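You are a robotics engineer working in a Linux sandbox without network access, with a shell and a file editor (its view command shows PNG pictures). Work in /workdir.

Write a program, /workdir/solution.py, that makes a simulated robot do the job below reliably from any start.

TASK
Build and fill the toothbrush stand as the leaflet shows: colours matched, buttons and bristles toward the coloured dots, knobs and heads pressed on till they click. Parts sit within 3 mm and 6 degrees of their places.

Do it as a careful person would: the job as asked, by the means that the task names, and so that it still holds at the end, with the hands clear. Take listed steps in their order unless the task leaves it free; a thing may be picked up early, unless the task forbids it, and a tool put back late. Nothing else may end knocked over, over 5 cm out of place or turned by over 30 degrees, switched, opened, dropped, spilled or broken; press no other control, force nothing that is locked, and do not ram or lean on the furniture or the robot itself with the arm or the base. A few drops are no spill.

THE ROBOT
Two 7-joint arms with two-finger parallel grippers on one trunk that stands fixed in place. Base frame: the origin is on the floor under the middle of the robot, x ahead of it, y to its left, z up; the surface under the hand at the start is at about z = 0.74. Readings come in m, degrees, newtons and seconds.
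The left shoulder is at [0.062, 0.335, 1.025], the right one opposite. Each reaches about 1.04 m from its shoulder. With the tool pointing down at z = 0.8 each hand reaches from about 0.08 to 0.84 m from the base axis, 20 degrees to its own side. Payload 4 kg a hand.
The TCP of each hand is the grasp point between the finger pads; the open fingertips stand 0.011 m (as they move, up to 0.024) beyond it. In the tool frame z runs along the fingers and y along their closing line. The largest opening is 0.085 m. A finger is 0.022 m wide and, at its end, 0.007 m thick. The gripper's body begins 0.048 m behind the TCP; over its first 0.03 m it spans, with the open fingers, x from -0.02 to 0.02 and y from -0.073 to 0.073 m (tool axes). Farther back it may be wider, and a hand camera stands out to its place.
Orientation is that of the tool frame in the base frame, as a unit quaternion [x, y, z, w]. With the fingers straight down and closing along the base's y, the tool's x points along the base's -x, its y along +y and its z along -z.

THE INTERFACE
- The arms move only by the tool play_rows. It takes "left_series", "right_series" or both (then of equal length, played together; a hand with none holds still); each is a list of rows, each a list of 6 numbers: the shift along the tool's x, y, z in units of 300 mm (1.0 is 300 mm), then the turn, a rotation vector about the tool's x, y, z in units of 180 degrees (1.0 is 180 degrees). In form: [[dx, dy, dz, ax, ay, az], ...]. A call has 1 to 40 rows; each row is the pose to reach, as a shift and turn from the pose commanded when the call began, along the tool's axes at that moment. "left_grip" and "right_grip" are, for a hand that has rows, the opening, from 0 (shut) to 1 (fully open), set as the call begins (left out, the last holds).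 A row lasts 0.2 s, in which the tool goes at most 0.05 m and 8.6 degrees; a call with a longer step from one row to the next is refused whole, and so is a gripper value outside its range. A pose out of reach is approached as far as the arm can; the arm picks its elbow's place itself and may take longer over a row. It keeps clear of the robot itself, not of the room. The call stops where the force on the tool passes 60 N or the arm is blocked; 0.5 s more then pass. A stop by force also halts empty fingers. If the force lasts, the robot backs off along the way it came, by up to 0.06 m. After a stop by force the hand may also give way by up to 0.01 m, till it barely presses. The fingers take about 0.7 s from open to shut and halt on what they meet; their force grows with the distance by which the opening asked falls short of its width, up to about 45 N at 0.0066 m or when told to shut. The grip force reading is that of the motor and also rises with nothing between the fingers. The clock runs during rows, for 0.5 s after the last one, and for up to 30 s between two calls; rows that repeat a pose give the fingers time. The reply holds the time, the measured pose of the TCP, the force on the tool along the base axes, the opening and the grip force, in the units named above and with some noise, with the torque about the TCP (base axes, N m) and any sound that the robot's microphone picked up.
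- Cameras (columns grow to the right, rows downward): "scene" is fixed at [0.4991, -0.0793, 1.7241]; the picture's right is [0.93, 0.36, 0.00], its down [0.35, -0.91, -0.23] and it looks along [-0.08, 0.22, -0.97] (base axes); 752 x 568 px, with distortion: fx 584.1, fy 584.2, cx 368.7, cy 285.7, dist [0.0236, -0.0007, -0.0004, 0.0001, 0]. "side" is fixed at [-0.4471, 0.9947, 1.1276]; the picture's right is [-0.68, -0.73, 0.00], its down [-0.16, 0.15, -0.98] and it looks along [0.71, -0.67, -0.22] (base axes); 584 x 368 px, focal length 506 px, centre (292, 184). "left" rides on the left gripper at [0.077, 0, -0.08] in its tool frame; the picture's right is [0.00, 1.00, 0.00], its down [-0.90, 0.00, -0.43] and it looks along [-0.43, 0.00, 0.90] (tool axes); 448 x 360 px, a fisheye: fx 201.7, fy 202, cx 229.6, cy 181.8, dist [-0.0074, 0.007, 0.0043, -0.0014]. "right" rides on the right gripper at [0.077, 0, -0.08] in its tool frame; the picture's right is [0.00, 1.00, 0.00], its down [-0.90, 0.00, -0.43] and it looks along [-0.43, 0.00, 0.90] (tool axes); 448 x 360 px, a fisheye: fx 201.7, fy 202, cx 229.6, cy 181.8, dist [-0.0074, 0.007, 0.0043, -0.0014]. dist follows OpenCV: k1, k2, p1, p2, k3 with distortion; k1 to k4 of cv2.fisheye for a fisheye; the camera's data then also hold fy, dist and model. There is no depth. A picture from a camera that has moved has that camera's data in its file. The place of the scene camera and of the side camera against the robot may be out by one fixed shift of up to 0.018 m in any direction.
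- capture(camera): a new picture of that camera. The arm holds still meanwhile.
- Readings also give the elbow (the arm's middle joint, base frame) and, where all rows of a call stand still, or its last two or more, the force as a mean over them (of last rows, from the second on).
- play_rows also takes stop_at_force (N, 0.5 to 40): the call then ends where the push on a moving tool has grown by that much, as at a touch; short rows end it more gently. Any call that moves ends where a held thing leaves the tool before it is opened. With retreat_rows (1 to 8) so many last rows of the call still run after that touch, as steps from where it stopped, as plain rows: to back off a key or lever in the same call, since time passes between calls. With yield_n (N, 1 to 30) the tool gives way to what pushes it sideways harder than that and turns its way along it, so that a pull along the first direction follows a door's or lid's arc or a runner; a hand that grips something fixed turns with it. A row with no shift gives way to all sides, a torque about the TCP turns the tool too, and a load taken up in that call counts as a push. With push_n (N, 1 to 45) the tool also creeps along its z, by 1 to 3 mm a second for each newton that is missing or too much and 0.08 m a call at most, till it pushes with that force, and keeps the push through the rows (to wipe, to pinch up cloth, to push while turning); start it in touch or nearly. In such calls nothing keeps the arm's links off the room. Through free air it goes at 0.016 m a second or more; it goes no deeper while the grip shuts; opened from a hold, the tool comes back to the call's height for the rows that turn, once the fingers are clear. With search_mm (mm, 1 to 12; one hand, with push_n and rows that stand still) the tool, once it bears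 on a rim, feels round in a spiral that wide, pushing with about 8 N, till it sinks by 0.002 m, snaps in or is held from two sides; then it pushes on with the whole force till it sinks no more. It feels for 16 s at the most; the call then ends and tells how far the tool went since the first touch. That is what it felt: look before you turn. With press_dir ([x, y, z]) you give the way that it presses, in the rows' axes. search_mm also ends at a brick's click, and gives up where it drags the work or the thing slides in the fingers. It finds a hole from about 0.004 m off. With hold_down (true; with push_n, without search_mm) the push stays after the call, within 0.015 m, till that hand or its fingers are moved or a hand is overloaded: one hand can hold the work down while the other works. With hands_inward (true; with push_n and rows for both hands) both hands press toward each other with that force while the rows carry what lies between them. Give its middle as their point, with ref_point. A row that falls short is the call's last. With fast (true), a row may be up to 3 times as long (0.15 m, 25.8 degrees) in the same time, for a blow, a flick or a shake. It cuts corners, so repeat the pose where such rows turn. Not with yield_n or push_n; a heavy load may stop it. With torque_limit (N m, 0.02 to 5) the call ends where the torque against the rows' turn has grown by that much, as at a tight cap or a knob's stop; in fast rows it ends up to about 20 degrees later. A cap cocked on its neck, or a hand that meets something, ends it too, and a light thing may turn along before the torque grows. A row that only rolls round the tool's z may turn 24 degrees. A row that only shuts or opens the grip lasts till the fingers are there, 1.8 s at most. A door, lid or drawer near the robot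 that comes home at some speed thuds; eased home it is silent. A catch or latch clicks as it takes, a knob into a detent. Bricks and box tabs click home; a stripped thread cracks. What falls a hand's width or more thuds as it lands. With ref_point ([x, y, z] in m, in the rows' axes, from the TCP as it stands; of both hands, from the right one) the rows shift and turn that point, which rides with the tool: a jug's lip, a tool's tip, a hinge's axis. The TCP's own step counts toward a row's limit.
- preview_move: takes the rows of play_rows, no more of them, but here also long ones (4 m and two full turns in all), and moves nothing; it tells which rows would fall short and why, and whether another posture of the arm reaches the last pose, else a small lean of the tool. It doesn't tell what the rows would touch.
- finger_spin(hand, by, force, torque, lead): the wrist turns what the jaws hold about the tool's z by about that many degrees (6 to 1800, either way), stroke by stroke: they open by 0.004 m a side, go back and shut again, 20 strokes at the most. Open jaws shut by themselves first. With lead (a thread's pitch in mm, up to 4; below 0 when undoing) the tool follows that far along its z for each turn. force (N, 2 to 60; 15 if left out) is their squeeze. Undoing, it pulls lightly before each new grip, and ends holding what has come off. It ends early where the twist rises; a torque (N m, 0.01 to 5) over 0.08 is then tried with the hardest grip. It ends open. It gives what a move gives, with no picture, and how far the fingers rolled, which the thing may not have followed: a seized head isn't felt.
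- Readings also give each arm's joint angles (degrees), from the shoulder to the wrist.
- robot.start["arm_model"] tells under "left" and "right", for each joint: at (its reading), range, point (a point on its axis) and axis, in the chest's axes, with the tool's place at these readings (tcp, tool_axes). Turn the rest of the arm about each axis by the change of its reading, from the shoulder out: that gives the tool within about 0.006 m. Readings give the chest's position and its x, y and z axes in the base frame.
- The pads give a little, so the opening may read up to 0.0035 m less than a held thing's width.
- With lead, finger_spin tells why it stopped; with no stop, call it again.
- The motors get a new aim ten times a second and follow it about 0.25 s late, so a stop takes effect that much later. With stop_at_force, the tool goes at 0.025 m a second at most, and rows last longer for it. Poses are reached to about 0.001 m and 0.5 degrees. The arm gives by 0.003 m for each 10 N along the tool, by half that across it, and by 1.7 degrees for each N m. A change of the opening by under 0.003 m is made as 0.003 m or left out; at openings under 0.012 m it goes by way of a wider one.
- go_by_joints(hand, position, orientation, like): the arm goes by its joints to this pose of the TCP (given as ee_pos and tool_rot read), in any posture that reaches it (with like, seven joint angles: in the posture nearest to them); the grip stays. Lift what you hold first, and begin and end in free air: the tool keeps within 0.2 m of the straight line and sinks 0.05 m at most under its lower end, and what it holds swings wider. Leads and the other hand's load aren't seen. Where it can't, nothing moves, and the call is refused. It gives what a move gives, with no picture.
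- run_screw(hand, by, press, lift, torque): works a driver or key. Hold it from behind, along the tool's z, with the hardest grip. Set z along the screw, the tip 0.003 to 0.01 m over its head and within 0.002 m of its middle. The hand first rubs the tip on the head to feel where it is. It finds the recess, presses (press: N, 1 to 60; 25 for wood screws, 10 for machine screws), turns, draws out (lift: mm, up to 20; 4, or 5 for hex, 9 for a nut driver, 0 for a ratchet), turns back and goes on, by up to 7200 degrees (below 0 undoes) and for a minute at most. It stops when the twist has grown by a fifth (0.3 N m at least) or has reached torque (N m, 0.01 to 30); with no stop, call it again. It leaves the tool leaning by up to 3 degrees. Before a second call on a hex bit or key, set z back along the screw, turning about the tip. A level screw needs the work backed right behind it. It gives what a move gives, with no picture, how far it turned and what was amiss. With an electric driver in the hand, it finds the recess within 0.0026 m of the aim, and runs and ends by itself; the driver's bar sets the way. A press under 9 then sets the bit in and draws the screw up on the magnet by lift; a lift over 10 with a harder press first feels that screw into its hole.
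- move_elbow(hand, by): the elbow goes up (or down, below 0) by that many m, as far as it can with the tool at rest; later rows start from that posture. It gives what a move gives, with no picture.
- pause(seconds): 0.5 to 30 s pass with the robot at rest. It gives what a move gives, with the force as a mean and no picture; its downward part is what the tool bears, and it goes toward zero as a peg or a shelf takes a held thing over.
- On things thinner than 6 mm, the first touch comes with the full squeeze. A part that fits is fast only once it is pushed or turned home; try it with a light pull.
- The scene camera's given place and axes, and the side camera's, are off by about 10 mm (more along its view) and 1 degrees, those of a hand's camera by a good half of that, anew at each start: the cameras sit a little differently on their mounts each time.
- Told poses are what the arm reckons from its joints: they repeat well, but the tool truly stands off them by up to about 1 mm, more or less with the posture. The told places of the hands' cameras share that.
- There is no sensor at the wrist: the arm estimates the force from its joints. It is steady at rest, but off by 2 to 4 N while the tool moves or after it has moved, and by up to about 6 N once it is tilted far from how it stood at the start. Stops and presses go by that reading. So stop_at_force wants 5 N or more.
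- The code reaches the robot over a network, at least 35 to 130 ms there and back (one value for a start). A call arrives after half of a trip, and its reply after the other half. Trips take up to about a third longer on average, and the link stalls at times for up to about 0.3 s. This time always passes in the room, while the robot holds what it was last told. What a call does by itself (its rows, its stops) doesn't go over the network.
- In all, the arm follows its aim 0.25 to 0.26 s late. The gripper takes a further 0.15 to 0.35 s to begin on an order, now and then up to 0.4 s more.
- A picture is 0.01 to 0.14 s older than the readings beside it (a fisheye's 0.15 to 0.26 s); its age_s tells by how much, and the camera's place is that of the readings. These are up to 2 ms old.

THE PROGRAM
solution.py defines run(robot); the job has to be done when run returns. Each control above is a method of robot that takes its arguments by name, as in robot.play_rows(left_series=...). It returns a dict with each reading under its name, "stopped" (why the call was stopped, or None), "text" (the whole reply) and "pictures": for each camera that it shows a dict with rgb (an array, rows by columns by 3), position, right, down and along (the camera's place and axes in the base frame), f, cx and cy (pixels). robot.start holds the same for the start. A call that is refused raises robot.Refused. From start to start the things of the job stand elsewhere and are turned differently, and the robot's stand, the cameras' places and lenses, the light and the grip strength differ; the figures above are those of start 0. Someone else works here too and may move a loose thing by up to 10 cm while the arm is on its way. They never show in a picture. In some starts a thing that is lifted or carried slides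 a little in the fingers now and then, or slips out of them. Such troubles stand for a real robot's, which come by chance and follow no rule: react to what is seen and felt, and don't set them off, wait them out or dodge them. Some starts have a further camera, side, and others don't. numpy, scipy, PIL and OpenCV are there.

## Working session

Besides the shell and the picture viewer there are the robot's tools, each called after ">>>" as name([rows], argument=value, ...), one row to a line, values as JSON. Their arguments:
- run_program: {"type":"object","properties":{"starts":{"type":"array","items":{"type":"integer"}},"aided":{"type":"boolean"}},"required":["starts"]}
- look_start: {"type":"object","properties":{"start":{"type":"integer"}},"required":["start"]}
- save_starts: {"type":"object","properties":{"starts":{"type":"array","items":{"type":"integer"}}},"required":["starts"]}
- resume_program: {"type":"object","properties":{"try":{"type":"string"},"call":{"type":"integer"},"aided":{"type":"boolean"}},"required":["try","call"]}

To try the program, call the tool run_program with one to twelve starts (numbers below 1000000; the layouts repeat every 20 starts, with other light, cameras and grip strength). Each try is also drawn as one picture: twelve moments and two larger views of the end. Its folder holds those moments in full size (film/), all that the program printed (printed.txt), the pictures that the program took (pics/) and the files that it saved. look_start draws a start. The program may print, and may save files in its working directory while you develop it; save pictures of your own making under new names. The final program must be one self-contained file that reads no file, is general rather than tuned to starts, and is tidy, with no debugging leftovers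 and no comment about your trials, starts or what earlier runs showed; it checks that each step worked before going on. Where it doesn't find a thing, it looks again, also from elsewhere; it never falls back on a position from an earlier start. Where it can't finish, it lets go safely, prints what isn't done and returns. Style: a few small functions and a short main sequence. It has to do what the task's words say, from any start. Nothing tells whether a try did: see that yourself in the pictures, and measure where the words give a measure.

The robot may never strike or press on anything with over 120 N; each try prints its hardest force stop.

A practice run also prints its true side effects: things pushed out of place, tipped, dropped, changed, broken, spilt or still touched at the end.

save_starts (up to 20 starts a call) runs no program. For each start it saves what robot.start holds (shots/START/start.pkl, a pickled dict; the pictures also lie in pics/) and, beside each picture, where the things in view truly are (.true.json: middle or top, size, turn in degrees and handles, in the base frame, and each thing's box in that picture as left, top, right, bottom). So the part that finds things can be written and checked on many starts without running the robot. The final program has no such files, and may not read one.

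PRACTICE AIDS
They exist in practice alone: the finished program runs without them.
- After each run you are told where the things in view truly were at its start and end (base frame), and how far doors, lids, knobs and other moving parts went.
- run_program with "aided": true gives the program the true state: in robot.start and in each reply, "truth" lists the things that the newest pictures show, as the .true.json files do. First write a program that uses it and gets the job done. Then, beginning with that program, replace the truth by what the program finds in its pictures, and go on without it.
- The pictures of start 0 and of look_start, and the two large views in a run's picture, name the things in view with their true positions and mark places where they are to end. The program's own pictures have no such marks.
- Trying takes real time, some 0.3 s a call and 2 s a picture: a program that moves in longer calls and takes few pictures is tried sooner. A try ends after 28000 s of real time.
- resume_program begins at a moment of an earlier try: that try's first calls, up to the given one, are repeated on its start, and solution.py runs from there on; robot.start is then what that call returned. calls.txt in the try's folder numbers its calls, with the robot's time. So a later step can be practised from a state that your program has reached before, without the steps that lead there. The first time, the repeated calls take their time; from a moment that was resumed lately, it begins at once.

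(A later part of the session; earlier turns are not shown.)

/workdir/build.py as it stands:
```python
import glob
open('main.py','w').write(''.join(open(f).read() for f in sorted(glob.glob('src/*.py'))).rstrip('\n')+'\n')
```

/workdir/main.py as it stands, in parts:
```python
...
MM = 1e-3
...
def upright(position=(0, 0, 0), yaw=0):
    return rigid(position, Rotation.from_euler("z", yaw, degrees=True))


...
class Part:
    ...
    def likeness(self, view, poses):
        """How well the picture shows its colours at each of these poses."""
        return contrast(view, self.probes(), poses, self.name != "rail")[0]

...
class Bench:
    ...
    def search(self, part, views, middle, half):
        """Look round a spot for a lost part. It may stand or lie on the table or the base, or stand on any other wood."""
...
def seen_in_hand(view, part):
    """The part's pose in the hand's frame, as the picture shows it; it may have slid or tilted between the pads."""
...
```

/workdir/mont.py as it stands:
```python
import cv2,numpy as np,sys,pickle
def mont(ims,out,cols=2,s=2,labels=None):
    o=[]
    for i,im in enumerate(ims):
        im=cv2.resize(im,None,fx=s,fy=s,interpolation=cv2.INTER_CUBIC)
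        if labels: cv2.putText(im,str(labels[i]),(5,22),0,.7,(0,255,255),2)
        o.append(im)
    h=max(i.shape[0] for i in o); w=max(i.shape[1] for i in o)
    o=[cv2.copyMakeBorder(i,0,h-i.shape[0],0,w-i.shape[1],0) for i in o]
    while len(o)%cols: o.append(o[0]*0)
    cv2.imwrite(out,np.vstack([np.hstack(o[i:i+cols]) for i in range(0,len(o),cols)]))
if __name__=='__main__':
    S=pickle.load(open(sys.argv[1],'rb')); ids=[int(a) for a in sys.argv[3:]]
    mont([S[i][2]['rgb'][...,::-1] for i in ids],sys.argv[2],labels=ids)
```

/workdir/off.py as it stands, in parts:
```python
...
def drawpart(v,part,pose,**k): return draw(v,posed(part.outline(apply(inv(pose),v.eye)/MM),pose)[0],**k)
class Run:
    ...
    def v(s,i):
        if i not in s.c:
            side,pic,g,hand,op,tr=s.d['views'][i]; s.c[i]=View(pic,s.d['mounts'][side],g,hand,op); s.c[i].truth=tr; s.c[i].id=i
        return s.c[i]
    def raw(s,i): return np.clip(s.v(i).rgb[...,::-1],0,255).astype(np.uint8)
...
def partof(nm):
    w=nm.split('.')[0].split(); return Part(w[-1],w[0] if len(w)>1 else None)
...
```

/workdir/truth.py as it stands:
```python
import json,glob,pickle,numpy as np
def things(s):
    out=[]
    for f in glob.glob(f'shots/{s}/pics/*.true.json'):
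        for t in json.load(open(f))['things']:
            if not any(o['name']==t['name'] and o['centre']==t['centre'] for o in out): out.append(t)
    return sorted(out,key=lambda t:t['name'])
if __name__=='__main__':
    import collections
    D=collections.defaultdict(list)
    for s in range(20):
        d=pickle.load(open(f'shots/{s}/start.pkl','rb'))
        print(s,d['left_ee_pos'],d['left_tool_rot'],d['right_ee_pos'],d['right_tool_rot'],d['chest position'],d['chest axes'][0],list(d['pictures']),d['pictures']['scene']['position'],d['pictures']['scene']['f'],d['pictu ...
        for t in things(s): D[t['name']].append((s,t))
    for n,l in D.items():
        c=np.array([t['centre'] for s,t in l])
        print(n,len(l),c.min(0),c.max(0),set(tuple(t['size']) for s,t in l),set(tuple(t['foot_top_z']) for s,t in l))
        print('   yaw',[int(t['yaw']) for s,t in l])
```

>>> run_program(starts=[42,43,44,45,46,47,48,49,50,51])

```text
start 42: the program ran to its end; ended at 940 s after 624 calls; force stops 0; side effects: none; picture: runs/030_start42/film.png
truly, at the start (base frame, m): square post middle [0.405, -0.159, 0.796], turned -90.0 degrees; square post middle [0.405, -0.221, 0.796], turned -90.0 degrees; brush rail middle [0.261, 0.049, 0.745], turned -79.0 degrees; blue drip cup middle [0.424, 0.482, 0.751], turned -10.0 degrees; blue toothbrush handle middle [0.5, 0.313, 0.824], turned -78.0 degrees; green drip cup middle [0.42, 0.365, 0.751], turned -179.0 degrees; green toothbrush handle middle [0.5, 0.429, 0.824], turned -115.0 degrees; red drip cup middle [0.231, 0.372, 0.751], turned 56.0 degrees; red toothbrush handle middle [0.5, 0.255, 0.824], turned -60.0 degrees; purple drip cup middle [0.401, 0.263, 0.751], turned 34.0 degrees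; purple toothbrush handle middle [0.5, 0.371, 0.824], turned -98.0 degrees; rinsing beaker middle [0.58, 0.296, 0.776], turned 55.0 degrees; mint toothpaste middle [0.581, -0.093, 0.795], turned -81.0 degrees; sand timer middle [0.458, -0.263, 0.78], turned 136.0 degrees; post knob middle [0.276, -0.179, 0.75], turned 24.0 degrees; post knob middle [0.553, -0.003, 0.75], turned 11.0 degrees
truly, at the end (base frame, m): square post middle [0.454, 0.178, 0.8], turned -90.0 degrees; square post middle [0.454, -0.078, 0.8], turned 90.0 degrees; brush rail middle [0.454, 0.05, 0.835], turned -90.0 degrees; blue drip cup middle [0.454, 0.129, 0.759], turned -40.0 degrees; blue toothbrush handle middle [0.454, 0.129, 0.831], turned -90.0 degrees; green drip cup middle [0.454, 0.076, 0.759], turned -166.0 degrees; green toothbrush handle middle [0.454, 0.075, 0.831], turned -90.0 degrees; red drip cup middle [0.454, 0.024, 0.759], turned 57.0 degrees; red toothbrush handle middle [0.454, 0.023, 0.831], turned -90.0 degrees; purple drip cup middle [0.454, -0.027, 0.759], turned 94.0 degrees; purple toothbrush handle middle [0.454, -0.026, 0.831], turned -90.0 degrees; rinsing beaker middle [0.387, 0.135, 0.784], turned 40.0 degrees; mint toothpaste middle [0.387, 0.05, 0.803], turned -93.0 degrees; sand timer middle [0.386, -0.029, 0.788], turned -163.0 degrees; post knob middle [0.454, -0.078, 0.851], turned 23.0 degrees; post knob middle [0.454, 0.178, 0.851], turned 11.0 degrees
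cpu 44 clock 940 placed 20 green cup@124:it is not between the ; post@238:2pecks

start 43: the program ran to its end; ended at 958 s after 646 calls; force stops 0; side effects: none; picture: runs/030_start43/film.png
truly, at the start (base frame, m): square post middle [0.405, -0.159, 0.796], turned -90.0 degrees; square post middle [0.405, -0.221, 0.796], turned -90.0 degrees; brush rail middle [0.287, 0.044, 0.745], turned -89.0 degrees; blue drip cup middle [0.296, 0.443, 0.751], turned 79.0 degrees; blue toothbrush handle middle [0.5, 0.313, 0.824], turned -78.0 degrees; green drip cup middle [0.546, 0.132, 0.751], turned 154.0 degrees; green toothbrush handle middle [0.5, 0.429, 0.824], turned -115.0 degrees; red drip cup middle [0.404, 0.357, 0.751], turned 127.0 degrees; red toothbrush handle middle [0.5, 0.255, 0.824], turned -60.0 degrees; purple drip cup middle [0.581, 0.377, 0.751], turned 58.0 degrees; purple toothbrush handle middle [0.5, 0.371, 0.824], turned -98.0 degrees; rinsing beaker middle [0.246, 0.249, 0.776], turned -166.0 degrees; mint toothpaste middle [0.594, -0.308, 0.795], turned 125.0 degrees; sand timer middle [0.641, -0.198, 0.78], turned -15.0 degrees; post knob middle [0.418, -0.36, 0.75], turned 111.0 degrees; post knob middle [0.351, -0.285, 0.75], turned -131.0 degrees
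truly, at the end (base frame, m): square post middle [0.454, 0.178, 0.8], turned 90.0 degrees; square post middle [0.454, -0.078, 0.8], turned 90.0 degrees; brush rail middle [0.454, 0.05, 0.835], turned -90.0 degrees; blue drip cup middle [0.454, 0.128, 0.759], turned 94.0 degrees; blue toothbrush handle middle [0.454, 0.128, 0.831], turned -90.0 degrees; green drip cup middle [0.454, 0.075, 0.759], turned 154.0 degrees; green toothbrush handle middle [0.453, 0.075, 0.831], turned -90.0 degrees; red drip cup middle [0.454, 0.024, 0.759], turned 128.0 degrees; red toothbrush handle middle [0.453, 0.025, 0.831], turned -90.0 degrees; purple drip cup middle [0.453, -0.029, 0.759], turned 120.0 degrees; purple toothbrush handle middle [0.453, -0.029, 0.831], turned -89.0 degrees; rinsing beaker middle [0.387, 0.135, 0.784], turned 58.0 degrees; mint toothpaste middle [0.387, 0.049, 0.803], turned -90.0 degrees; sand timer middle [0.386, -0.03, 0.788], turned 45.0 degrees; post knob middle [0.454, -0.078, 0.851], turned 111.0 degrees; post knob middle [0.454, 0.178, 0.851], turned 154.0 degrees
cpu 44 clock 958 placed 20 post@201:3pecks; post@251:14pecks

start 44: the program ran to its end; ended at 985 s after 621 calls; force stops 0; side effects: none; picture: runs/030_start44/film.png
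truly, at the start (base frame, m): square post middle [0.405, -0.209, 0.796], turned -90.0 degrees; square post middle [0.405, -0.271, 0.796], turned -90.0 degrees; brush rail middle [0.275, -0.075, 0.745], turned 84.0 degrees; blue drip cup middle [0.58, 0.267, 0.751], turned -39.0 degrees; blue toothbrush handle middle [0.5, 0.263, 0.824], turned -78.0 degrees; green drip cup middle [0.408, 0.319, 0.751], turned 22.0 degrees; green toothbrush handle middle [0.5, 0.379, 0.824], turned -115.0 degrees; red drip cup middle [0.269, 0.382, 0.751], turned 128.0 degrees; red toothbrush handle middle [0.5, 0.205, 0.824], turned -60.0 degrees; purple drip cup middle [0.326, 0.281, 0.751], turned -142.0 degrees; purple toothbrush handle middle [0.5, 0.321, 0.824], turned -98.0 degrees; rinsing beaker middle [0.698, 0.284, 0.776], turned -103.0 degrees; mint toothpaste middle [0.393, -0.356, 0.795], turned -32.0 degrees; sand timer middle [0.261, -0.308, 0.78], turned -116.0 degrees; post knob middle [0.541, -0.139, 0.75], turned 144.0 degrees; post knob middle [0.581, -0.353, 0.75], turned -134.0 degrees
truly, at the end (base frame, m): square post middle [0.454, 0.128, 0.8], turned 90.0 degrees; square post middle [0.454, -0.128, 0.8], turned 180.0 degrees; brush rail middle [0.454, 0.0, 0.835], turned 90.0 degrees; blue drip cup middle [0.454, 0.077, 0.759], turned -114.0 degrees; blue toothbrush handle middle [0.454, 0.077, 0.831], turned -91.0 degrees; green drip cup middle [0.454, 0.027, 0.759], turned 6.0 degrees; green toothbrush handle middle [0.454, 0.027, 0.831], turned -90.0 degrees; red drip cup middle [0.454, -0.026, 0.759], turned 128.0 degrees; red toothbrush handle middle [0.454, -0.027, 0.831], turned -90.0 degrees; purple drip cup middle [0.454, -0.079, 0.759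], turned 173.0 degrees; purple toothbrush handle middle [0.454, -0.079, 0.831], turned -90.0 degrees; rinsing beaker middle [0.387, 0.085, 0.784], turned -119.0 degrees; mint toothpaste middle [0.387, 0.0, 0.803], turned -90.0 degrees; sand timer middle [0.387, -0.079, 0.788], turned 34.0 degrees; post knob middle [0.454, 0.128, 0.851], turned 50.0 degrees; post knob middle [0.454, -0.128, 0.851], turned -131.0 degrees
cpu 42 clock 984 placed 20 red handle@333:slid

start 45: the program ran to its end; ended at 940 s after 581 calls; force stops 0; side effects: none; picture: runs/030_start45/film.png
truly, at the start (base frame, m): square post middle [0.405, -0.259, 0.796], turned -90.0 degrees; square post middle [0.405, -0.321, 0.796], turned -90.0 degrees; brush rail middle [0.292, -0.009, 0.745], turned -84.0 degrees; blue drip cup middle [0.262, 0.18, 0.751], turned -125.0 degrees; blue toothbrush handle middle [0.5, 0.213, 0.824], turned -78.0 degrees; green drip cup middle [0.593, 0.265, 0.751], turned -147.0 degrees; green toothbrush handle middle [0.5, 0.329, 0.824], turned -115.0 degrees; red drip cup middle [0.33, 0.256, 0.751], turned 80.0 degrees; red toothbrush handle middle [0.5, 0.155, 0.824], turned -60.0 degrees; purple drip cup middle [0.53, 0.422, 0.751], turned -177.0 degrees; purple toothbrush handle middle [0.5, 0.271, 0.824], turned -98.0 degrees; rinsing beaker middle [0.367, 0.372, 0.776], turned -70.0 degrees; mint toothpaste middle [0.601, -0.426, 0.795], turned -60.0 degrees; sand timer middle [0.338, -0.361, 0.78], turned -82.0 degrees; post knob middle [0.56, -0.251, 0.75], turned -64.0 degrees; post knob middle [0.26, -0.278, 0.75], turned -74.0 degrees
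truly, at the end (base frame, m): square post middle [0.454, 0.078, 0.8], turned -90.0 degrees; square post middle [0.454, -0.178, 0.8], turned 180.0 degrees; brush rail middle [0.454, -0.05, 0.835], turned -90.0 degrees; blue drip cup middle [0.454, 0.028, 0.759], turned -125.0 degrees; blue toothbrush handle middle [0.454, 0.028, 0.831], turned -90.0 degrees; green drip cup middle [0.454, -0.024, 0.759], turned -87.0 degrees; green toothbrush handle middle [0.454, -0.024, 0.831], turned -89.0 degrees; red drip cup middle [0.453, -0.076, 0.759], turned 81.0 degrees; red toothbrush handle middle [0.453, -0.076, 0.831], turned -89.0 degrees; purple drip cup middle [0.454, -0.128, 0.759], turned -177.0 degrees; purple toothbrush handle middle [0.454, -0.127, 0.831], turned -89.0 degrees; rinsing beaker middle [0.387, 0.035, 0.784], turned 49.0 degrees; mint toothpaste middle [0.387, -0.049, 0.803], turned -90.0 degrees; sand timer middle [0.387, -0.13, 0.788], turned 22.0 degrees; post knob middle [0.454, 0.078, 0.851], turned -64.0 degrees; post knob middle [0.454, -0.178, 0.851], turned -74.0 degrees
cpu 40 clock 940 placed 20

start 46: the program ran to its end; ended at 980 s after 625 calls; force stops 0; side effects: none; picture: runs/030_start46/film.png
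truly, at the start (base frame, m): square post middle [0.405, -0.209, 0.796], turned -90.0 degrees; square post middle [0.405, -0.271, 0.796], turned -90.0 degrees; brush rail middle [0.261, 0.069, 0.745], turned -97.0 degrees; blue drip cup middle [0.273, 0.438, 0.751], turned 162.0 degrees; blue toothbrush handle middle [0.5, 0.263, 0.824], turned -78.0 degrees; green drip cup middle [0.642, 0.367, 0.751], turned -62.0 degrees; green toothbrush handle middle [0.5, 0.379, 0.824], turned -115.0 degrees; red drip cup middle [0.567, 0.102, 0.751], turned -148.0 degrees; red toothbrush handle middle [0.5, 0.205, 0.824], turned -60.0 degrees; purple drip cup middle [0.569, 0.222, 0.751], turned -54.0 degrees; purple toothbrush handle middle [0.5, 0.321, 0.824], turned -98.0 degrees; rinsing beaker middle [0.346, 0.346, 0.776], turned -77.0 degrees; mint toothpaste middle [0.26, -0.44, 0.795], turned -45.0 degrees; sand timer middle [0.284, -0.26, 0.78], turned -96.0 degrees; post knob middle [0.35, -0.293, 0.75], turned 108.0 degrees; post knob middle [0.581, -0.281, 0.75], turned -140.0 degrees
truly, at the end (base frame, m): square post middle [0.454, 0.128, 0.8], turned 90.0 degrees; square post middle [0.454, -0.128, 0.8], turned 180.0 degrees; brush rail middle [0.455, 0.0, 0.835], turned -90.0 degrees; blue drip cup middle [0.454, 0.079, 0.759], turned 178.0 degrees; blue toothbrush handle middle [0.455, 0.079, 0.831], turned -90.0 degrees; green drip cup middle [0.454, 0.026, 0.759], turned -62.0 degrees; green toothbrush handle middle [0.454, 0.026, 0.831], turned -90.0 degrees; red drip cup middle [0.454, -0.026, 0.759], turned -103.0 degrees; red toothbrush handle middle [0.454, -0.027, 0.831], turned -90.0 degrees; purple drip cup middle [0.454, -0.079, 0.759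], turned 6.0 degrees; purple toothbrush handle middle [0.455, -0.079, 0.831], turned -91.0 degrees; rinsing beaker middle [0.387, 0.085, 0.784], turned 58.0 degrees; mint toothpaste middle [0.409, 0.002, 0.803], turned -88.0 degrees; sand timer middle [0.387, -0.079, 0.788], turned 24.0 degrees; post knob middle [0.454, -0.128, 0.851], turned 110.0 degrees; post knob middle [0.454, 0.128, 0.851], turned -141.0 degrees
cpu 42 clock 980 placed 20 post@205:4pecks; blue head@498:slid; tube@618:slid

start 47: the program ran to its end; ended at 1405 s after 808 calls; force stops 0; side effects: none; picture: runs/030_start47/film.png
truly, at the start (base frame, m): square post middle [0.505, -0.109, 0.796], turned -90.0 degrees; square post middle [0.505, -0.171, 0.796], turned -90.0 degrees; brush rail middle [0.352, 0.088, 0.745], turned -85.0 degrees; blue drip cup middle [0.772, 0.398, 0.751], turned 141.0 degrees; blue toothbrush handle middle [0.6, 0.363, 0.824], turned -78.0 degrees; green drip cup middle [0.513, 0.517, 0.751], turned 34.0 degrees; green toothbrush handle middle [0.6, 0.479, 0.824], turned -115.0 degrees; red drip cup middle [0.533, 0.421, 0.751], turned -6.0 degrees; red toothbrush handle middle [0.6, 0.305, 0.824], turned -60.0 degrees; purple drip cup middle [0.458, 0.339, 0.751], turned 91.0 degrees; purple toothbrush handle middle [0.6, 0.421, 0.824], turned -98.0 degrees; rinsing beaker middle [0.407, 0.466, 0.776], turned -144.0 degrees; mint toothpaste middle [0.423, -0.238, 0.795], turned 39.0 degrees; sand timer middle [0.427, -0.162, 0.78], turned 62.0 degrees; post knob middle [0.34, -0.134, 0.75], turned 23.0 degrees; post knob middle [0.425, -0.097, 0.75], turned 89.0 degrees
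truly, at the end (base frame, m): square post middle [0.554, 0.228, 0.8], turned -90.0 degrees; square post middle [0.554, -0.028, 0.8], turned 180.0 degrees; brush rail middle [0.554, 0.1, 0.835], turned -90.0 degrees; blue drip cup middle [0.554, 0.178, 0.759], turned 66.0 degrees; blue toothbrush handle middle [0.555, 0.177, 0.831], turned -91.0 degrees; green drip cup middle [0.554, 0.125, 0.759], turned 3.0 degrees; green toothbrush handle middle [0.554, 0.125, 0.831], turned -88.0 degrees; red drip cup middle [0.554, 0.073, 0.759], turned 8.0 degrees; red toothbrush handle middle [0.554, 0.073, 0.831], turned -92.0 degrees; purple drip cup middle [0.554, 0.023, 0.759], turned 90.0 degrees; purple toothbrush handle middle [0.554, 0.023, 0.831], turned -90.0 degrees; rinsing beaker middle [0.487, 0.185, 0.784], turned 77.0 degrees; mint toothpaste middle [0.486, 0.1, 0.803], turned -91.0 degrees; sand timer middle [0.487, 0.02, 0.788], turned 122.0 degrees; post knob middle [0.554, -0.028, 0.851], turned 25.0 degrees; post knob middle [0.554, 0.228, 0.851], turned 89.0 degrees
cpu 51 clock 1405 placed 20 post@224:2pecks; red handle@324:it slipped out of the ; found[627 304 753]/90; red handle@358:setdown; found[367 256 752]/90; red handle@392:setdown; found[ 316 -447  740]/0; red head@513:slid; beaker@635:it slipped out of the ; found[389 234 766]/90; beaker@670:setdown; found[ 322 -439  740]/0; tube@739:it slipped out of the ; found[ 346 -163  751]/90; tube@773:setdown; tube@777:the right hand did not

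start 48: the program ran to its end; ended at 910 s after 595 calls; force stops 0; side effects: none; picture: runs/030_start48/film.png
truly, at the start (base frame, m): square post middle [0.405, -0.209, 0.796], turned -90.0 degrees; square post middle [0.405, -0.271, 0.796], turned -90.0 degrees; brush rail middle [0.234, -0.106, 0.745], turned 94.0 degrees; blue drip cup middle [0.387, 0.353, 0.751], turned 21.0 degrees; blue toothbrush handle middle [0.5, 0.263, 0.824], turned -78.0 degrees; green drip cup middle [0.313, 0.269, 0.751], turned 137.0 degrees; green toothbrush handle middle [0.5, 0.379, 0.824], turned -115.0 degrees; red drip cup middle [0.236, 0.302, 0.751], turned -128.0 degrees; red toothbrush handle middle [0.5, 0.205, 0.824], turned -60.0 degrees; purple drip cup middle [0.429, 0.438, 0.751], turned 135.0 degrees; purple toothbrush handle middle [0.5, 0.321, 0.824], turned -98.0 degrees; rinsing beaker middle [0.277, 0.177, 0.776], turned 154.0 degrees; mint toothpaste middle [0.31, -0.176, 0.795], turned -106.0 degrees; sand timer middle [0.493, -0.415, 0.78], turned -7.0 degrees; post knob middle [0.663, -0.267, 0.75], turned 35.0 degrees; post knob middle [0.339, -0.349, 0.75], turned 94.0 degrees
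truly, at the end (base frame, m): square post middle [0.454, 0.128, 0.8], turned -90.0 degrees; square post middle [0.454, -0.128, 0.8], turned 180.0 degrees; brush rail middle [0.454, 0.0, 0.835], turned 90.0 degrees; blue drip cup middle [0.454, 0.078, 0.759], turned 66.0 degrees; blue toothbrush handle middle [0.455, 0.078, 0.831], turned -90.0 degrees; green drip cup middle [0.454, 0.026, 0.759], turned -164.0 degrees; green toothbrush handle middle [0.454, 0.025, 0.831], turned -90.0 degrees; red drip cup middle [0.454, -0.025, 0.759], turned -129.0 degrees; red toothbrush handle middle [0.454, -0.025, 0.831], turned -90.0 degrees; purple drip cup middle [0.454, -0.077, 0.759], turned 90.0 degrees; purple toothbrush handle middle [0.454, -0.076, 0.831], turned -90.0 degrees; rinsing beaker middle [0.387, 0.085, 0.784], turned 155.0 degrees; mint toothpaste middle [0.386, 0.0, 0.803], turned -91.0 degrees; sand timer middle [0.386, -0.079, 0.788], turned 68.0 degrees; post knob middle [0.454, 0.128, 0.851], turned 36.0 degrees; post knob middle [0.454, -0.128, 0.851], turned 97.0 degrees
cpu 43 clock 910 placed 20 post@201:3pecks

start 49: the program ran to its end; ended at 1004 s after 629 calls; force stops 0; side effects: none; picture: runs/030_start49/film.png
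truly, at the start (base frame, m): square post middle [0.455, -0.209, 0.796], turned -90.0 degrees; square post middle [0.455, -0.271, 0.796], turned -90.0 degrees; brush rail middle [0.334, 0.055, 0.745], turned -95.0 degrees; blue drip cup middle [0.362, 0.317, 0.751], turned 98.0 degrees; blue toothbrush handle middle [0.55, 0.263, 0.824], turned -78.0 degrees; green drip cup middle [0.418, 0.232, 0.751], turned 14.0 degrees; green toothbrush handle middle [0.55, 0.379, 0.824], turned -115.0 degrees; red drip cup middle [0.471, 0.355, 0.751], turned 50.0 degrees; red toothbrush handle middle [0.55, 0.205, 0.824], turned -60.0 degrees; purple drip cup middle [0.707, 0.283, 0.751], turned 115.0 degrees; purple toothbrush handle middle [0.55, 0.321, 0.824], turned -98.0 degrees; rinsing beaker middle [0.603, 0.45, 0.776], turned 37.0 degrees; mint toothpaste middle [0.709, -0.302, 0.795], turned -109.0 degrees; sand timer middle [0.597, -0.096, 0.78], turned -60.0 degrees; post knob middle [0.398, -0.323, 0.75], turned -139.0 degrees; post knob middle [0.496, -0.18, 0.75], turned 26.0 degrees
truly, at the end (base frame, m): square post middle [0.504, 0.128, 0.8], turned 90.0 degrees; square post middle [0.504, -0.128, 0.8], turned -90.0 degrees; brush rail middle [0.504, 0.0, 0.835], turned -90.0 degrees; blue drip cup middle [0.504, 0.079, 0.759], turned 143.0 degrees; blue toothbrush handle middle [0.504, 0.079, 0.831], turned -90.0 degrees; green drip cup middle [0.503, 0.025, 0.759], turned -1.0 degrees; green toothbrush handle middle [0.504, 0.025, 0.831], turned -90.0 degrees; red drip cup middle [0.504, -0.025, 0.759], turned 34.0 degrees; red toothbrush handle middle [0.504, -0.025, 0.831], turned -90.0 degrees; purple drip cup middle [0.504, -0.077, 0.759],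 turned 86.0 degrees; purple toothbrush handle middle [0.504, -0.076, 0.831], turned -87.0 degrees; rinsing beaker middle [0.437, 0.085, 0.784], turned 52.0 degrees; mint toothpaste middle [0.437, 0.0, 0.803], turned -91.0 degrees; sand timer middle [0.437, -0.079, 0.788], turned -105.0 degrees; post knob middle [0.504, -0.128, 0.851], turned -138.0 degrees; post knob middle [0.504, 0.128, 0.851], turned -2.0 degrees
cpu 42 clock 1004 placed 20 post@222:3pecks; red handle@345:2pecks

start 50: the program ran to its end; ended at 965 s after 610 calls; force stops 0; side effects: none; picture: runs/030_start50/film.png
truly, at the start (base frame, m): square post middle [0.455, -0.209, 0.796], turned -90.0 degrees; square post middle [0.455, -0.271, 0.796], turned -90.0 degrees; brush rail middle [0.314, 0.093, 0.745], turned -92.0 degrees; blue drip cup middle [0.646, 0.345, 0.751], turned 151.0 degrees; blue toothbrush handle middle [0.55, 0.263, 0.824], turned -78.0 degrees; green drip cup middle [0.387, 0.206, 0.751], turned 157.0 degrees; green toothbrush handle middle [0.55, 0.379, 0.824], turned -115.0 degrees; red drip cup middle [0.62, 0.002, 0.751], turned 103.0 degrees; red toothbrush handle middle [0.55, 0.205, 0.824], turned -60.0 degrees; purple drip cup middle [0.582, -0.129, 0.751], turned 101.0 degrees; purple toothbrush handle middle [0.55, 0.321, 0.824], turned -98.0 degrees; rinsing beaker middle [0.303, 0.383, 0.776], turned -4.0 degrees; mint toothpaste middle [0.636, -0.233, 0.795], turned -39.0 degrees; sand timer middle [0.491, -0.466, 0.78], turned 11.0 degrees; post knob middle [0.366, -0.392, 0.75], turned -13.0 degrees; post knob middle [0.378, -0.309, 0.75], turned -11.0 degrees
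truly, at the end (base frame, m): square post middle [0.504, 0.128, 0.8], turned -180.0 degrees; square post middle [0.504, -0.128, 0.8], turned 90.0 degrees; brush rail middle [0.504, 0.0, 0.835], turned -90.0 degrees; blue drip cup middle [0.504, 0.078, 0.759], turned -163.0 degrees; blue toothbrush handle middle [0.504, 0.078, 0.831], turned -92.0 degrees; green drip cup middle [0.504, 0.026, 0.759], turned 112.0 degrees; green toothbrush handle middle [0.505, 0.026, 0.831], turned -90.0 degrees; red drip cup middle [0.504, -0.025, 0.759], turned 103.0 degrees; red toothbrush handle middle [0.504, -0.025, 0.831], turned -90.0 degrees; purple drip cup middle [0.503, -0.078, 0.759], turned 146.0 degrees; purple toothbrush handle middle [0.504, -0.077, 0.831], turned -90.0 degrees; rinsing beaker middle [0.437, 0.085, 0.784], turned 116.0 degrees; mint toothpaste middle [0.436, 0.0, 0.803], turned -91.0 degrees; sand timer middle [0.437, -0.079, 0.788], turned 86.0 degrees; post knob middle [0.504, -0.128, 0.851], turned -11.0 degrees; post knob middle [0.504, 0.128, 0.851], turned -87.0 degrees
cpu 42 clock 965 placed 20

start 51: the program ran to its end; ended at 1263 s after 752 calls; force stops 0; side effects: none; picture: runs/030_start51/film.png
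truly, at the start (base frame, m): square post middle [0.455, -0.209, 0.796], turned -90.0 degrees; square post middle [0.455, -0.271, 0.796], turned -90.0 degrees; brush rail middle [0.344, -0.028, 0.745], turned -93.0 degrees; blue drip cup middle [0.325, 0.228, 0.751], turned 21.0 degrees; blue toothbrush handle middle [0.55, 0.263, 0.824], turned -78.0 degrees; green drip cup middle [0.46, 0.222, 0.751], turned 109.0 degrees; green toothbrush handle middle [0.55, 0.379, 0.824], turned -115.0 degrees; red drip cup middle [0.468, 0.369, 0.751], turned -88.0 degrees; red toothbrush handle middle [0.55, 0.205, 0.824], turned -60.0 degrees; purple drip cup middle [0.363, 0.373, 0.751], turned 89.0 degrees; purple toothbrush handle middle [0.55, 0.321, 0.824], turned -98.0 degrees; rinsing beaker middle [0.656, 0.324, 0.776], turned 149.0 degrees; mint toothpaste middle [0.345, -0.242, 0.795], turned -82.0 degrees; sand timer middle [0.639, -0.449, 0.78], turned 82.0 degrees; post knob middle [0.33, -0.348, 0.75], turned 7.0 degrees; post knob middle [0.62, -0.273, 0.75], turned 50.0 degrees
truly, at the end (base frame, m): square post middle [0.504, 0.128, 0.8], turned 0.0 degrees; square post middle [0.504, -0.128, 0.8], turned 90.0 degrees; brush rail middle [0.504, 0.0, 0.835], turned -90.0 degrees; blue drip cup middle [0.504, 0.079, 0.759], turned -23.0 degrees; blue toothbrush handle middle [0.504, 0.08, 0.831], turned -90.0 degrees; green drip cup middle [0.503, 0.026, 0.759], turned 139.0 degrees; green toothbrush handle middle [0.503, 0.026, 0.831], turned -89.0 degrees; red drip cup middle [0.503, -0.026, 0.759], turned -90.0 degrees; red toothbrush handle middle [0.503, -0.025, 0.831], turned -90.0 degrees; purple drip cup middle [0.504, -0.078, 0.759], turned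 150.0 degrees; purple toothbrush handle middle [0.504, -0.077, 0.831], turned -90.0 degrees; rinsing beaker middle [0.631, 0.224, 0.766], turned -27.0 degrees; mint toothpaste middle [0.345, -0.242, 0.795], turned -82.0 degrees; sand timer middle [0.639, -0.449, 0.78], turned 82.0 degrees; post knob middle [0.504, -0.128, 0.851], turned 7.0 degrees; post knob middle [0.504, 0.128, 0.851], turned 47.0 degrees
cpu 67 clock 1263 placed 17 purple cup@173:2pecks; post@198:2pecks; green handle@356:it slipped out of the ; found[550 378 743]/0; red head@456:slid; red head@468:2pecks; beaker@582:it slipped out of the ; found[649 254 765]/90; found[649 255 764]/90; beaker@608:there is no way to mak; found[649 255 764]/90; beaker@622:there is no way to mak; found[649 254 765]/90; beaker@636:there is no way to mak; found[649 255 765]/90; beaker@650:there is no way to mak; found[649 255 764]/90; beaker@664:there is no way to mak; found[649 255 764]/90; beaker@678:there is no way to mak; found[649 255 764]/90; beaker@692:there is no way to mak; found[649 255 764]/90; beaker@706:there is no way to mak; found[649 255 765]/90; beaker@720:there is no way to mak; found[649 255 764]/90; beaker@734:there is no way to mak; found[649 255 765]/90; beaker@748:there is no way to mak; beaker@751:the beaker does not ge
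```

```bash
cd /workdir && ./lg 030_start46 600 630 all | grep -v "fit standing" | cut -c1-180; python syn.py 0 0 1 2 3 4 5 6 7 8 9 10 11 12 13 14 15 16 17 18 19 | grep NOPLAN | cut -c1-250
```

```text
 600 933 view 99 right
 600 933 fit follow_base marks.<lambda> [99] sup 0.77 d [-0.1 -0.4 -0. ] [ 0. -0. -0.] -> [417.1 -0.2 758. ] -0.2
 600 933 fit inspect timer.outline [99] sup 0.90 d [ 0.5 0.5 -0. ] [-0. 0. 0.] -> [385.7 -79.6 748.1] 119.8
 600 933 ===== tube [ 259.5 -439.5 740.4][44.5 -0.1 -0. ]
 600 933 plan tube right grip [-316. -8.] key 0 -8 turn 0 tilt 0 > False
 601 937 r play [ 342.2 -203. 974.2] F [ 0.2 2. -0.3] w48.3 g0 q3467 [-13. 106. 73. 25.] 
 602 940 r play [ 299.9 -324.4 935.7] F [ 1. 2. -1.9] w48.3 g0 q3467 [ 10. 124. 59. -28.] 
 603 944 r play [ 260. -438.8 900. ] F [ 1.1 1.6 -1.6] w48.3 g0 q3467 [ 28. 138. 40. -84.] 
 604 945 r play {'right_grip': 0.624} [ 260.1 -438.8 900. ] F [ 1.1 1.6 -1.6] w53.7 g0 q3467 [ 28. 138. 40. -84.] 
 606 946 view 100 right
 606 946 plan tube right grip [-315. -8.] key 0 -8 turn 0 tilt 0 > False
 607 948 r play [ 260.1 -439.6 900.1] F [ 0.5 1.7 -1.6] w53.7 g0 q3467 [ 28. 138. 41. -84.] 
 608 949 r play {'right_grip': 0.624} [ 260.1 -439.6 900.1] F [ 0.6 1.7 -1.6] w53.7 g0 q3467 [ 28. 138. 41. -84.] 
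 609 950 r play [ 260.1 -439.6 900.1] F [ 0.5 1.7 -1.6] w53.7 g0 q3467 [ 28. 138. 41. -84.] 
 610 953 r play {'stop_at_force': 7} [ 259.5 -440.1 838.8] F [ 1.5 1.1 -1.7] w53.7 g0 q3467 [ 24. 144. 26. -62.] 
 610 953 gap 0.3
 612 954 view 101 right
 612 954 fit take tube.outline [101] sup 0.67 d [ 0.4 -0.5 -0.2] [ 0. -0. -0.] -> [ 259.5 -441. 740.3] 44.9
 613 956 r play {'right_grip': 0.353} [ 259.3 -440.1 839.1] F [1. 0.7 0.4] w33.9 g16 q3467 [ 24. 144. 27. -62.] 
 614 961 r play [ 300.6 -297.8 968.1] F [ 0.1 0. -3.2] w33.9 g16 q3467 [ 14. 121. 64. -32.] 
 615 966 r play [ 351.3 -125.7 1074.1] F [ 0.3 0.9 -1.4] w33.9 g16 q3467 [-13. 90. 85. 46.] 
 616 970 r play [386.4 0. 898.7] F [ 1.9 -0.1 0.2] w33.9 g16 q3467 [-23. 101. 49. 111.] 
 618 972 view 102 right
 618 972 fit seen_in_hand tube.outline [102] sup 0.60 d [-0.4 0. -0.6] [-0. -0.5 0. ] -> [387.7 0.2 801. ] -0.5
 618 972 fit seen_in_hand tube.outline [102] sup 0.63 d [-0.9 0. -0.4] [-0. -0.4 0. ] -> [388. 0.2 800.8] -0.5
 618 972 inhand [-0.9 0.5 5. ] [-0.1 -6.3 0. ]
 618 972 fit follow_base marks.<lambda> [102] sup 0.72 d [-0. 0. -0.] [-0. -0. 0.] -> [417.1 -0.1 758. ] -0.2
 619 973 r play [386. -0.5 868.9] F [-0.4 0.9 -2.1] w33.9 g16 q3467 [-24. 98. 50. 117.] 
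 620 975 r play {'stop_at_force': 7} [386.7 0.1 856.2] F [ 0.2 -1.2 -0.9] w33.9 g15 q3467 [-24. 99. 49. 117.] ['stopped in row 8 (right hand): TOUCH']
 620 975 gap 8.5
 621 976 r play {'right_grip': 0.624} [385.7 -0.1 856. ] F [ 0. -0.7 -1.7] w53.1 g0 q3467 [-24. 99. 49. 117.] 
 622 978 r play [ 386.1 -0.3 1012.2] F [-0.4 0.5 -3.1] w53.1 g0 q3467 [-29. 84. 73. 123.] 
 624 979 view 103 right
 624 979 fit follow_base marks.<lambda> [103] sup 0.67 d [-0.2 -0.2 -0. ] [ 0. -0. 0.1] -> [416.9 -0.3 757.9] -0.1
 624 979 fit inspect tube.outline [103] sup 0.41 d [-1. 0.8 0. ] [-0. -0. -0.9] -> [385.5 0.8 748. ] -1.1
 625 980 r play [ 385. -0.7 1060.3] F [ 0.1 0.1 -3.1] w53.1 g0 q3467 [-30. 78. 81. 124.] 
13 base [418.01  49.49] False, blue cup NOPLAN, pcup l225>270/-16, ttim r-255>-15/-16, ttub r-273>0/-16
15 base [518.01 -50.51] gcup l120>90/32, ghan l317>-20/-24, phan l11>20/-24, ttim r-75>-15/-16, True, tube NOPLAN
```

```bash
cd /workdir && python - <<'E'
from off import *
r=Run('030_start46'); t=Part('tube'); ims=[]
for i in (101,102,103):
    e=[e for e in r.ev if i in e[1] and e[0].startswith('tube')][-1]; v=r.v(i)
    ims+=[r.raw(i),drawpart(v,t,e[3],n=400,pad=25)]
mont(ims[0::2]+ims[1::2],'v/a.png',cols=3,s=1)
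E
ls runs/030_start46/film | tail -5
```

```text
07_456s.png
08_633s.png
09_741s.png
10_867s.png
11_980s.png
```

View /workdir/v/a.png

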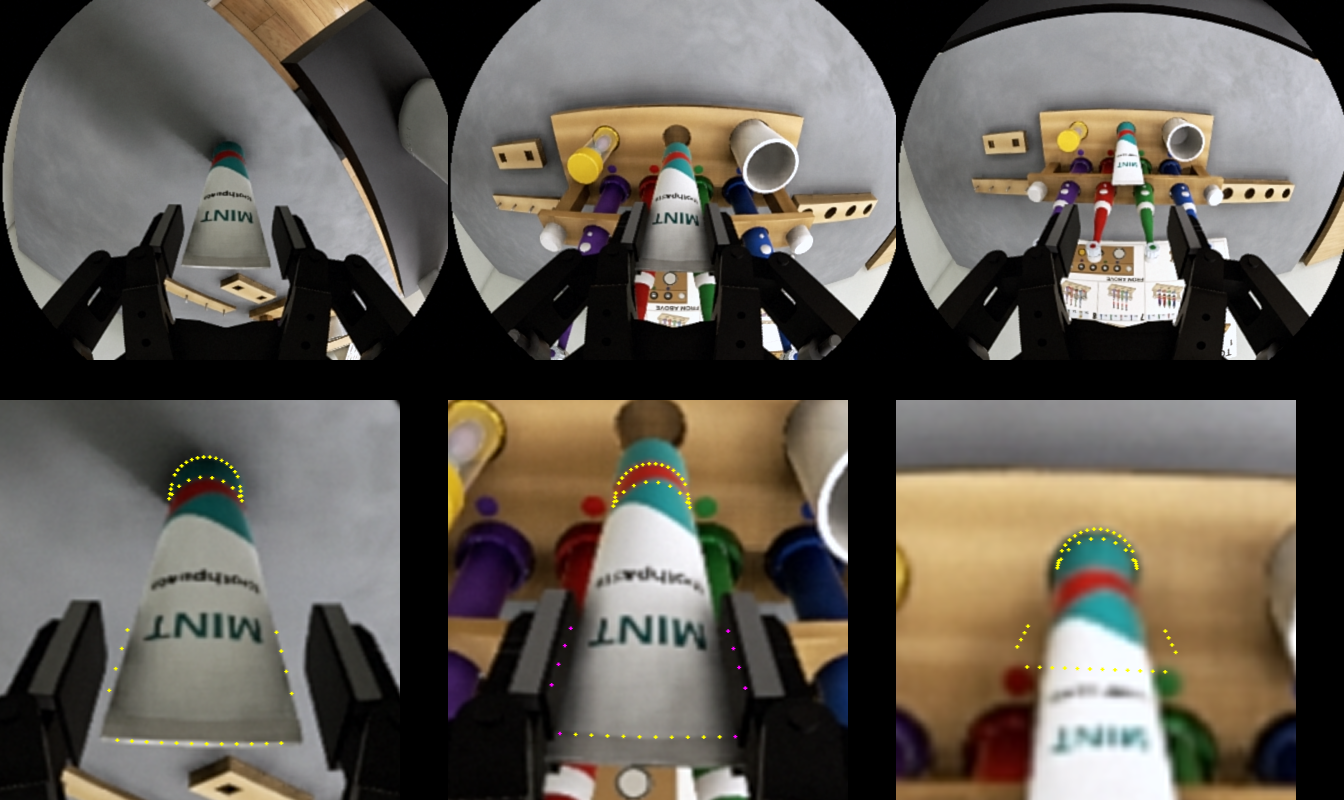

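```bash
cd /workdir && python - <<'E'
import glob,re,collections,numpy as np
D=collections.defaultdict(list)
for f in sorted(glob.glob('runs/02[6-9]_*/log.txt')+glob.glob('runs/030_*/log.txt')):
    for l in open(f):
        m=re.search(r'fit (inspect|take) (?:\w+ )?(\w+)\.outline \[(\d+)\] sup ([\d.]+)',l)
        if m: D[m.group(1),m.group(2)].append((float(m.group(4)),f[5:8]+f[14:16]+':'+m.group(3)))
for k in sorted(D):
    v=sorted(D[k]); print(k,len(v),'med %.2f'%np.median([x[0] for x in v]),' '.join('%.2f(%s)'%x for x in v[:5]))
E
cat t4[2-6].py | grep -n "seen_in_hand" | head -5; ls -la t4*.py
```

```text
('inspect', 'beaker') 14 med 0.95 0.81(03046:95) 0.89(03050:95) 0.92(02936:153) 0.93(02828:181) 0.94(02626:100)
('inspect', 'cup') 94 med 0.93 0.83(02939:31) 0.84(02730:31) 0.84(02941:30) 0.84(03042:34) 0.84(03046:27)
('inspect', 'handle') 89 med 0.78 0.66(02734:69) 0.68(02734:108) 0.68(02734:89) 0.68(03050:63) 0.70(02626:72)
('inspect', 'head') 65 med 0.86 0.61(03047:96) 0.68(03042:82) 0.70(03048:83) 0.72(02627:95) 0.72(03044:83)
('inspect', 'knob') 38 med 0.90 0.07(02828:103) 0.66(03044:59) 0.71(02624:67) 0.73(02828:130) 0.82(02627:62)
('inspect', 'post') 40 med 0.82 0.64(03051:43) 0.65(02728:47) 0.66(02732:43) 0.74(02627:50) 0.75(02625:112)
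('inspect', 'rail') 20 med 0.81 0.74(03045:51) 0.75(02828:85) 0.77(03050:51) 0.78(02734:51) 0.79(02624:59)
('inspect', 'timer') 14 med 0.90 0.73(03042:102) 0.85(03043:99) 0.85(03045:99) 0.85(03050:99) 0.86(02828:228)
('inspect', 'tube') 12 med 0.93 0.41(03046:103) 0.83(03042:106) 0.84(02828:232) 0.85(03047:140) 0.90(03049:103)
('take', 'beaker') 18 med 0.85 0.53(02936:151) 0.61(03051:98) 0.63(02828:167) 0.76(02734:148) 0.79(03044:93)
('take', 'cup') 104 med 0.95 0.00(03042:29) 0.01(02936:25) 0.02(02624:29) 0.11(02627:29) 0.11(02941:25)
('take', 'handle') 92 med 0.90 0.43(02624:83) 0.59(02627:81) 0.61(03051:65) 0.71(02734:118) 0.72(02732:70)
('take', 'head') 67 med 0.85 0.68(03051:94) 0.70(03046:81) 0.70(03048:89) 0.72(03048:85) 0.73(03042:88)
('take', 'knob') 47 med 0.84 0.28(02828:126) 0.36(02728:62) 0.44(02828:98) 0.53(02828:87) 0.67(02732:58)
('take', 'post') 47 med 0.84 0.48(02830:76) 0.61(03051:41) 0.64(03043:41) 0.67(02936:65) 0.68(02624:44)
('take', 'rail') 21 med 0.88 0.80(03049:49) 0.82(02730:49) 0.82(02936:73) 0.82(03042:52) 0.85(02627:52)
('take', 'timer') 18 med 0.61 0.52(02936:155) 0.54(02627:105) 0.54(03047:125) 0.56(03042:100) 0.56(03046:97)
('take', 'tube') 17 med 0.78 0.67(03046:101) 0.67(03047:129) 0.69(03043:101) 0.70(02627:109) 0.76(03044:101)
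16:def seen_in_hand(v,p,h): p.hold=h; return main.seen_in_hand(v,p)
20:    h0=inv(r.v(95).hand)@e[2]; t=time.time(); h=seen_in_hand(v,p,h0); piv=upright([0,0,.004]); d=inv(piv)@h@inv(h0)@piv
24:def seen_in_hand(v,p,h): p.hold=h; return main.seen_in_hand(v,p)
32:    main.fit_pose=fp; h=main.seen_in_hand(v,p,h0); main.fit_pose=f0
-rw-r--r-- 1 agent agent  504 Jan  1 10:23 t4.py
-rw-r--r-- 1 agent agent  791 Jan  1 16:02 t40.py
-rw-r--r-- 1 agent agent  710 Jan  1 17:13 t42.py
-rw-r--r-- 1 agent agent  532 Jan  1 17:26 t43.py
-rw-r--r-- 1 agent agent  825 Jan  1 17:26 t44.py
-rw-r--r-- 1 agent agent  595 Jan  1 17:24 t45.py
-rw-r--r-- 1 agent agent 1129 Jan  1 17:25 t46.py
```

```bash
cd /workdir && cat > t54.py <<'E'
from off import *
import sys,glob
def cases(name,pat='runs/0[23]*'):
    for d in sorted(glob.glob(pat)):
        if d[5:8]<'021': continue
        try: r=Run(d[5:])
        except Exception: continue
        for e in r.ev:
            if e[5]=='inhand' and e[0].split('.')[0].endswith(name): yield d[5:],r,e
def redo(r,e,show=False):
    v=r.v(e[1][0]); p=partof(e[0]); p.hold=h0=inv(v.hand)@e[2]; F=[]; f0=main.fit_pose
    def fp(*a,**k): x=f0(*a,**k); F.append(x); return x
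    main.fit_pose=fp; h=main.seen_in_hand(v,p); main.fit_pose=f0
    piv=upright([0,0,p.kind.depth*MM])
    def ds(h): d=inv(piv)@h@inv(h0)@piv; return np.r_[d[[0,2],3]*1e3,Rotation.from_matrix(d[:3,:3]).as_rotvec(degrees=True)[1]].round(1)
    if show:
        for q,s in F: print('   ',ds(inv(v.hand)@q),'sup %.2f like %.2f'%(s,p.likeness(v,q[None])[0]))
    return v,p,F,ds(h),ds(inv(v.hand)@e[3])
if __name__=='__main__':
    ims=[]
    for n,r,e in cases('tube'):
        v,p,F,new,old=redo(r,e,n.endswith('46')); print(n,e[1],'old',old,'new',new,'prior sup %.2f like %.2f'%(F[0][1],p.likeness(v,F[0][0][None])[0]))
        if n.endswith('46') or n.endswith('45'): ims+=[drawpart(v,p,q,n=360,box=(150,90,190)) for q,s in F[1:4]]
    mont(ims,'v/a.png',cols=3,s=1)
E
python t54.py
```

```text
021_start10 [102] old [-1.8 -1.   1. ] new [-0.8 -0.5  0.2] prior sup 0.73 like 0.47
021_start12 [102] old [-0.5 -0.6  0.7] new [-0.   0.6  0.2] prior sup 0.83 like 0.51
021_start14 [105] old [-0.8 -0.6  0.9] new [-0.1  0.6  0.3] prior sup 0.81 like 0.46
022_start13 [104] old [-1.4 -0.7  0.9] new [-0.5  0.2  0.2] prior sup 0.91 like 0.36
022_start16 [104] old [-1.7 -0.2  0.9] new [-0.2 -0.  -0.2] prior sup 0.85 like 0.32
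022_start18 [117] old [-0.6 -0.2  0. ] new [-0.1  0.  -0.2] prior sup 0.78 like 0.44
022_start19 [102] old [-0.7 -1.7  0.3] new [-0.3 -0.4 -0.1] prior sup 0.81 like 0.39
023_start21 [102] old [-1.3 -0.3  0.6] new [-0.2  0.3 -0.1] prior sup 0.76 like 0.49
023_start21 [106] old [-1.6 -0.3  0.2] new [-0.8 -0.6 -0.3] prior sup 0.82 like 0.35
023_start22 [109] old [-1.3 -1.3  1.1] new [-0.3 -0.3  0.3] prior sup 0.78 like 0.50
023_start22 [113] old [ 0.2 -0.7  1.2] new [0.7 0.5 0.7] prior sup 0.80 like 0.50
023_start23 [102] old [-0.8  0.3  0.4] new [-0.3  1.2 -0.1] prior sup 0.74 like 0.43
023_start29 [102] old [-1.4 -1.1  0.9] new [-0.2 -0.4  0. ] prior sup 0.88 like 0.37
023_start33 [109] old [-1.8 -0.2  0.9] new [-0.5  0.3  0. ] prior sup 0.83 like 0.34
023_start35 [104] old [-1.1 -0.6  0.4] new [-0.1 -0.  -0.2] prior sup 0.85 like 0.38
023_start35 [108] old [-0.  -0.3  0.6] new [0.5 0.7 0.2] prior sup 0.80 like 0.41
023_start37 [102] old [-3.4  0.2  1.6] new [-0.7 -0.5 -0.1] prior sup 0.78 like 0.32
025_start20 [123] old [-0.2  0.3 -0.6] new [-0.1  1.9 -1.4] prior sup 0.51 like 0.46
025_start31 [102] old [-0.2 -0.2  0.3] new [-0.   1.1  0.1] prior sup 0.63 like 0.36
026_start25 [176] old [-0.1 -0.3  0.2] new [-0.1 -0.3  0.2] prior sup 0.75 like 0.49
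026_start26 [107] old [-0.4 -0.4 -0.2] new [-0.4 -0.4 -0.2] prior sup 0.75 like 0.55
027_start28 [60] old [ 1.7  3.3 -6. ] new [ 1.7  3.3 -6. ] prior sup 0.69 like 0.37
028_start28 [94] old [-0.7 -0.5 -0.1] new [-0.7 -0.5 -0.1] prior sup 0.67 like 0.31
028_start28 [231] old [-0.3  0.3  0.2] new [-0.3  0.3  0.2] prior sup 0.76 like 0.34
030_start42 [105] old [-0.1 -0.  -0.1] new [-0.1 -0.  -0.1] prior sup 0.75 like 0.52
030_start43 [102] old [-0.1  0.4  0.3] new [-0.1  0.4  0.3] prior sup 0.67 like 0.50
030_start44 [102] old [-0.2  0.1  0.2] new [-0.2  0.1  0.2] prior sup 0.58 like 0.51
030_start45 [102] old [-0.3 -0.5 -0.1] new [-0.3 -0.5 -0.1] prior sup 0.62 like 0.38
    [-0.5 -0.5 -0.5] sup 0.60 like 0.35
    [-1.  -0.2 -0.4] sup 0.63 like 0.38
    [-0.6 -3.  -5.1] sup 0.76 like 0.06
    [-0.8 -2.6 -0.1] sup 0.73 like 0.39
    [-0.9  5.  -6.3] sup 0.85 like 0.11
    [-2.8 -1.1 -4. ] sup 0.69 like 0.04
030_start46 [102] old [-0.9  5.  -6.3] new [-0.9  5.  -6.3] prior sup 0.60 like 0.35
030_start47 [135] old [ 1.2 -0.1  0.5] new [ 1.2 -0.1  0.5] prior sup 0.51 like 0.07
030_start47 [139] old [-2.1 -1.8  0.1] new [-2.1 -1.8  0.1] prior sup 0.46 like 0.31
030_start48 [102] old [-0.5 -0.  -0.2] new [-0.5 -0.  -0.2] prior sup 0.71 like 0.46
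030_start49 [102] old [-0.3  0.1 -0.1] new [-0.3  0.1 -0.1] prior sup 0.79 like 0.50
030_start50 [102] old [-0.2 -0.3 -0. ] new [-0.2 -0.3 -0. ] prior sup 0.68 like 0.53
```

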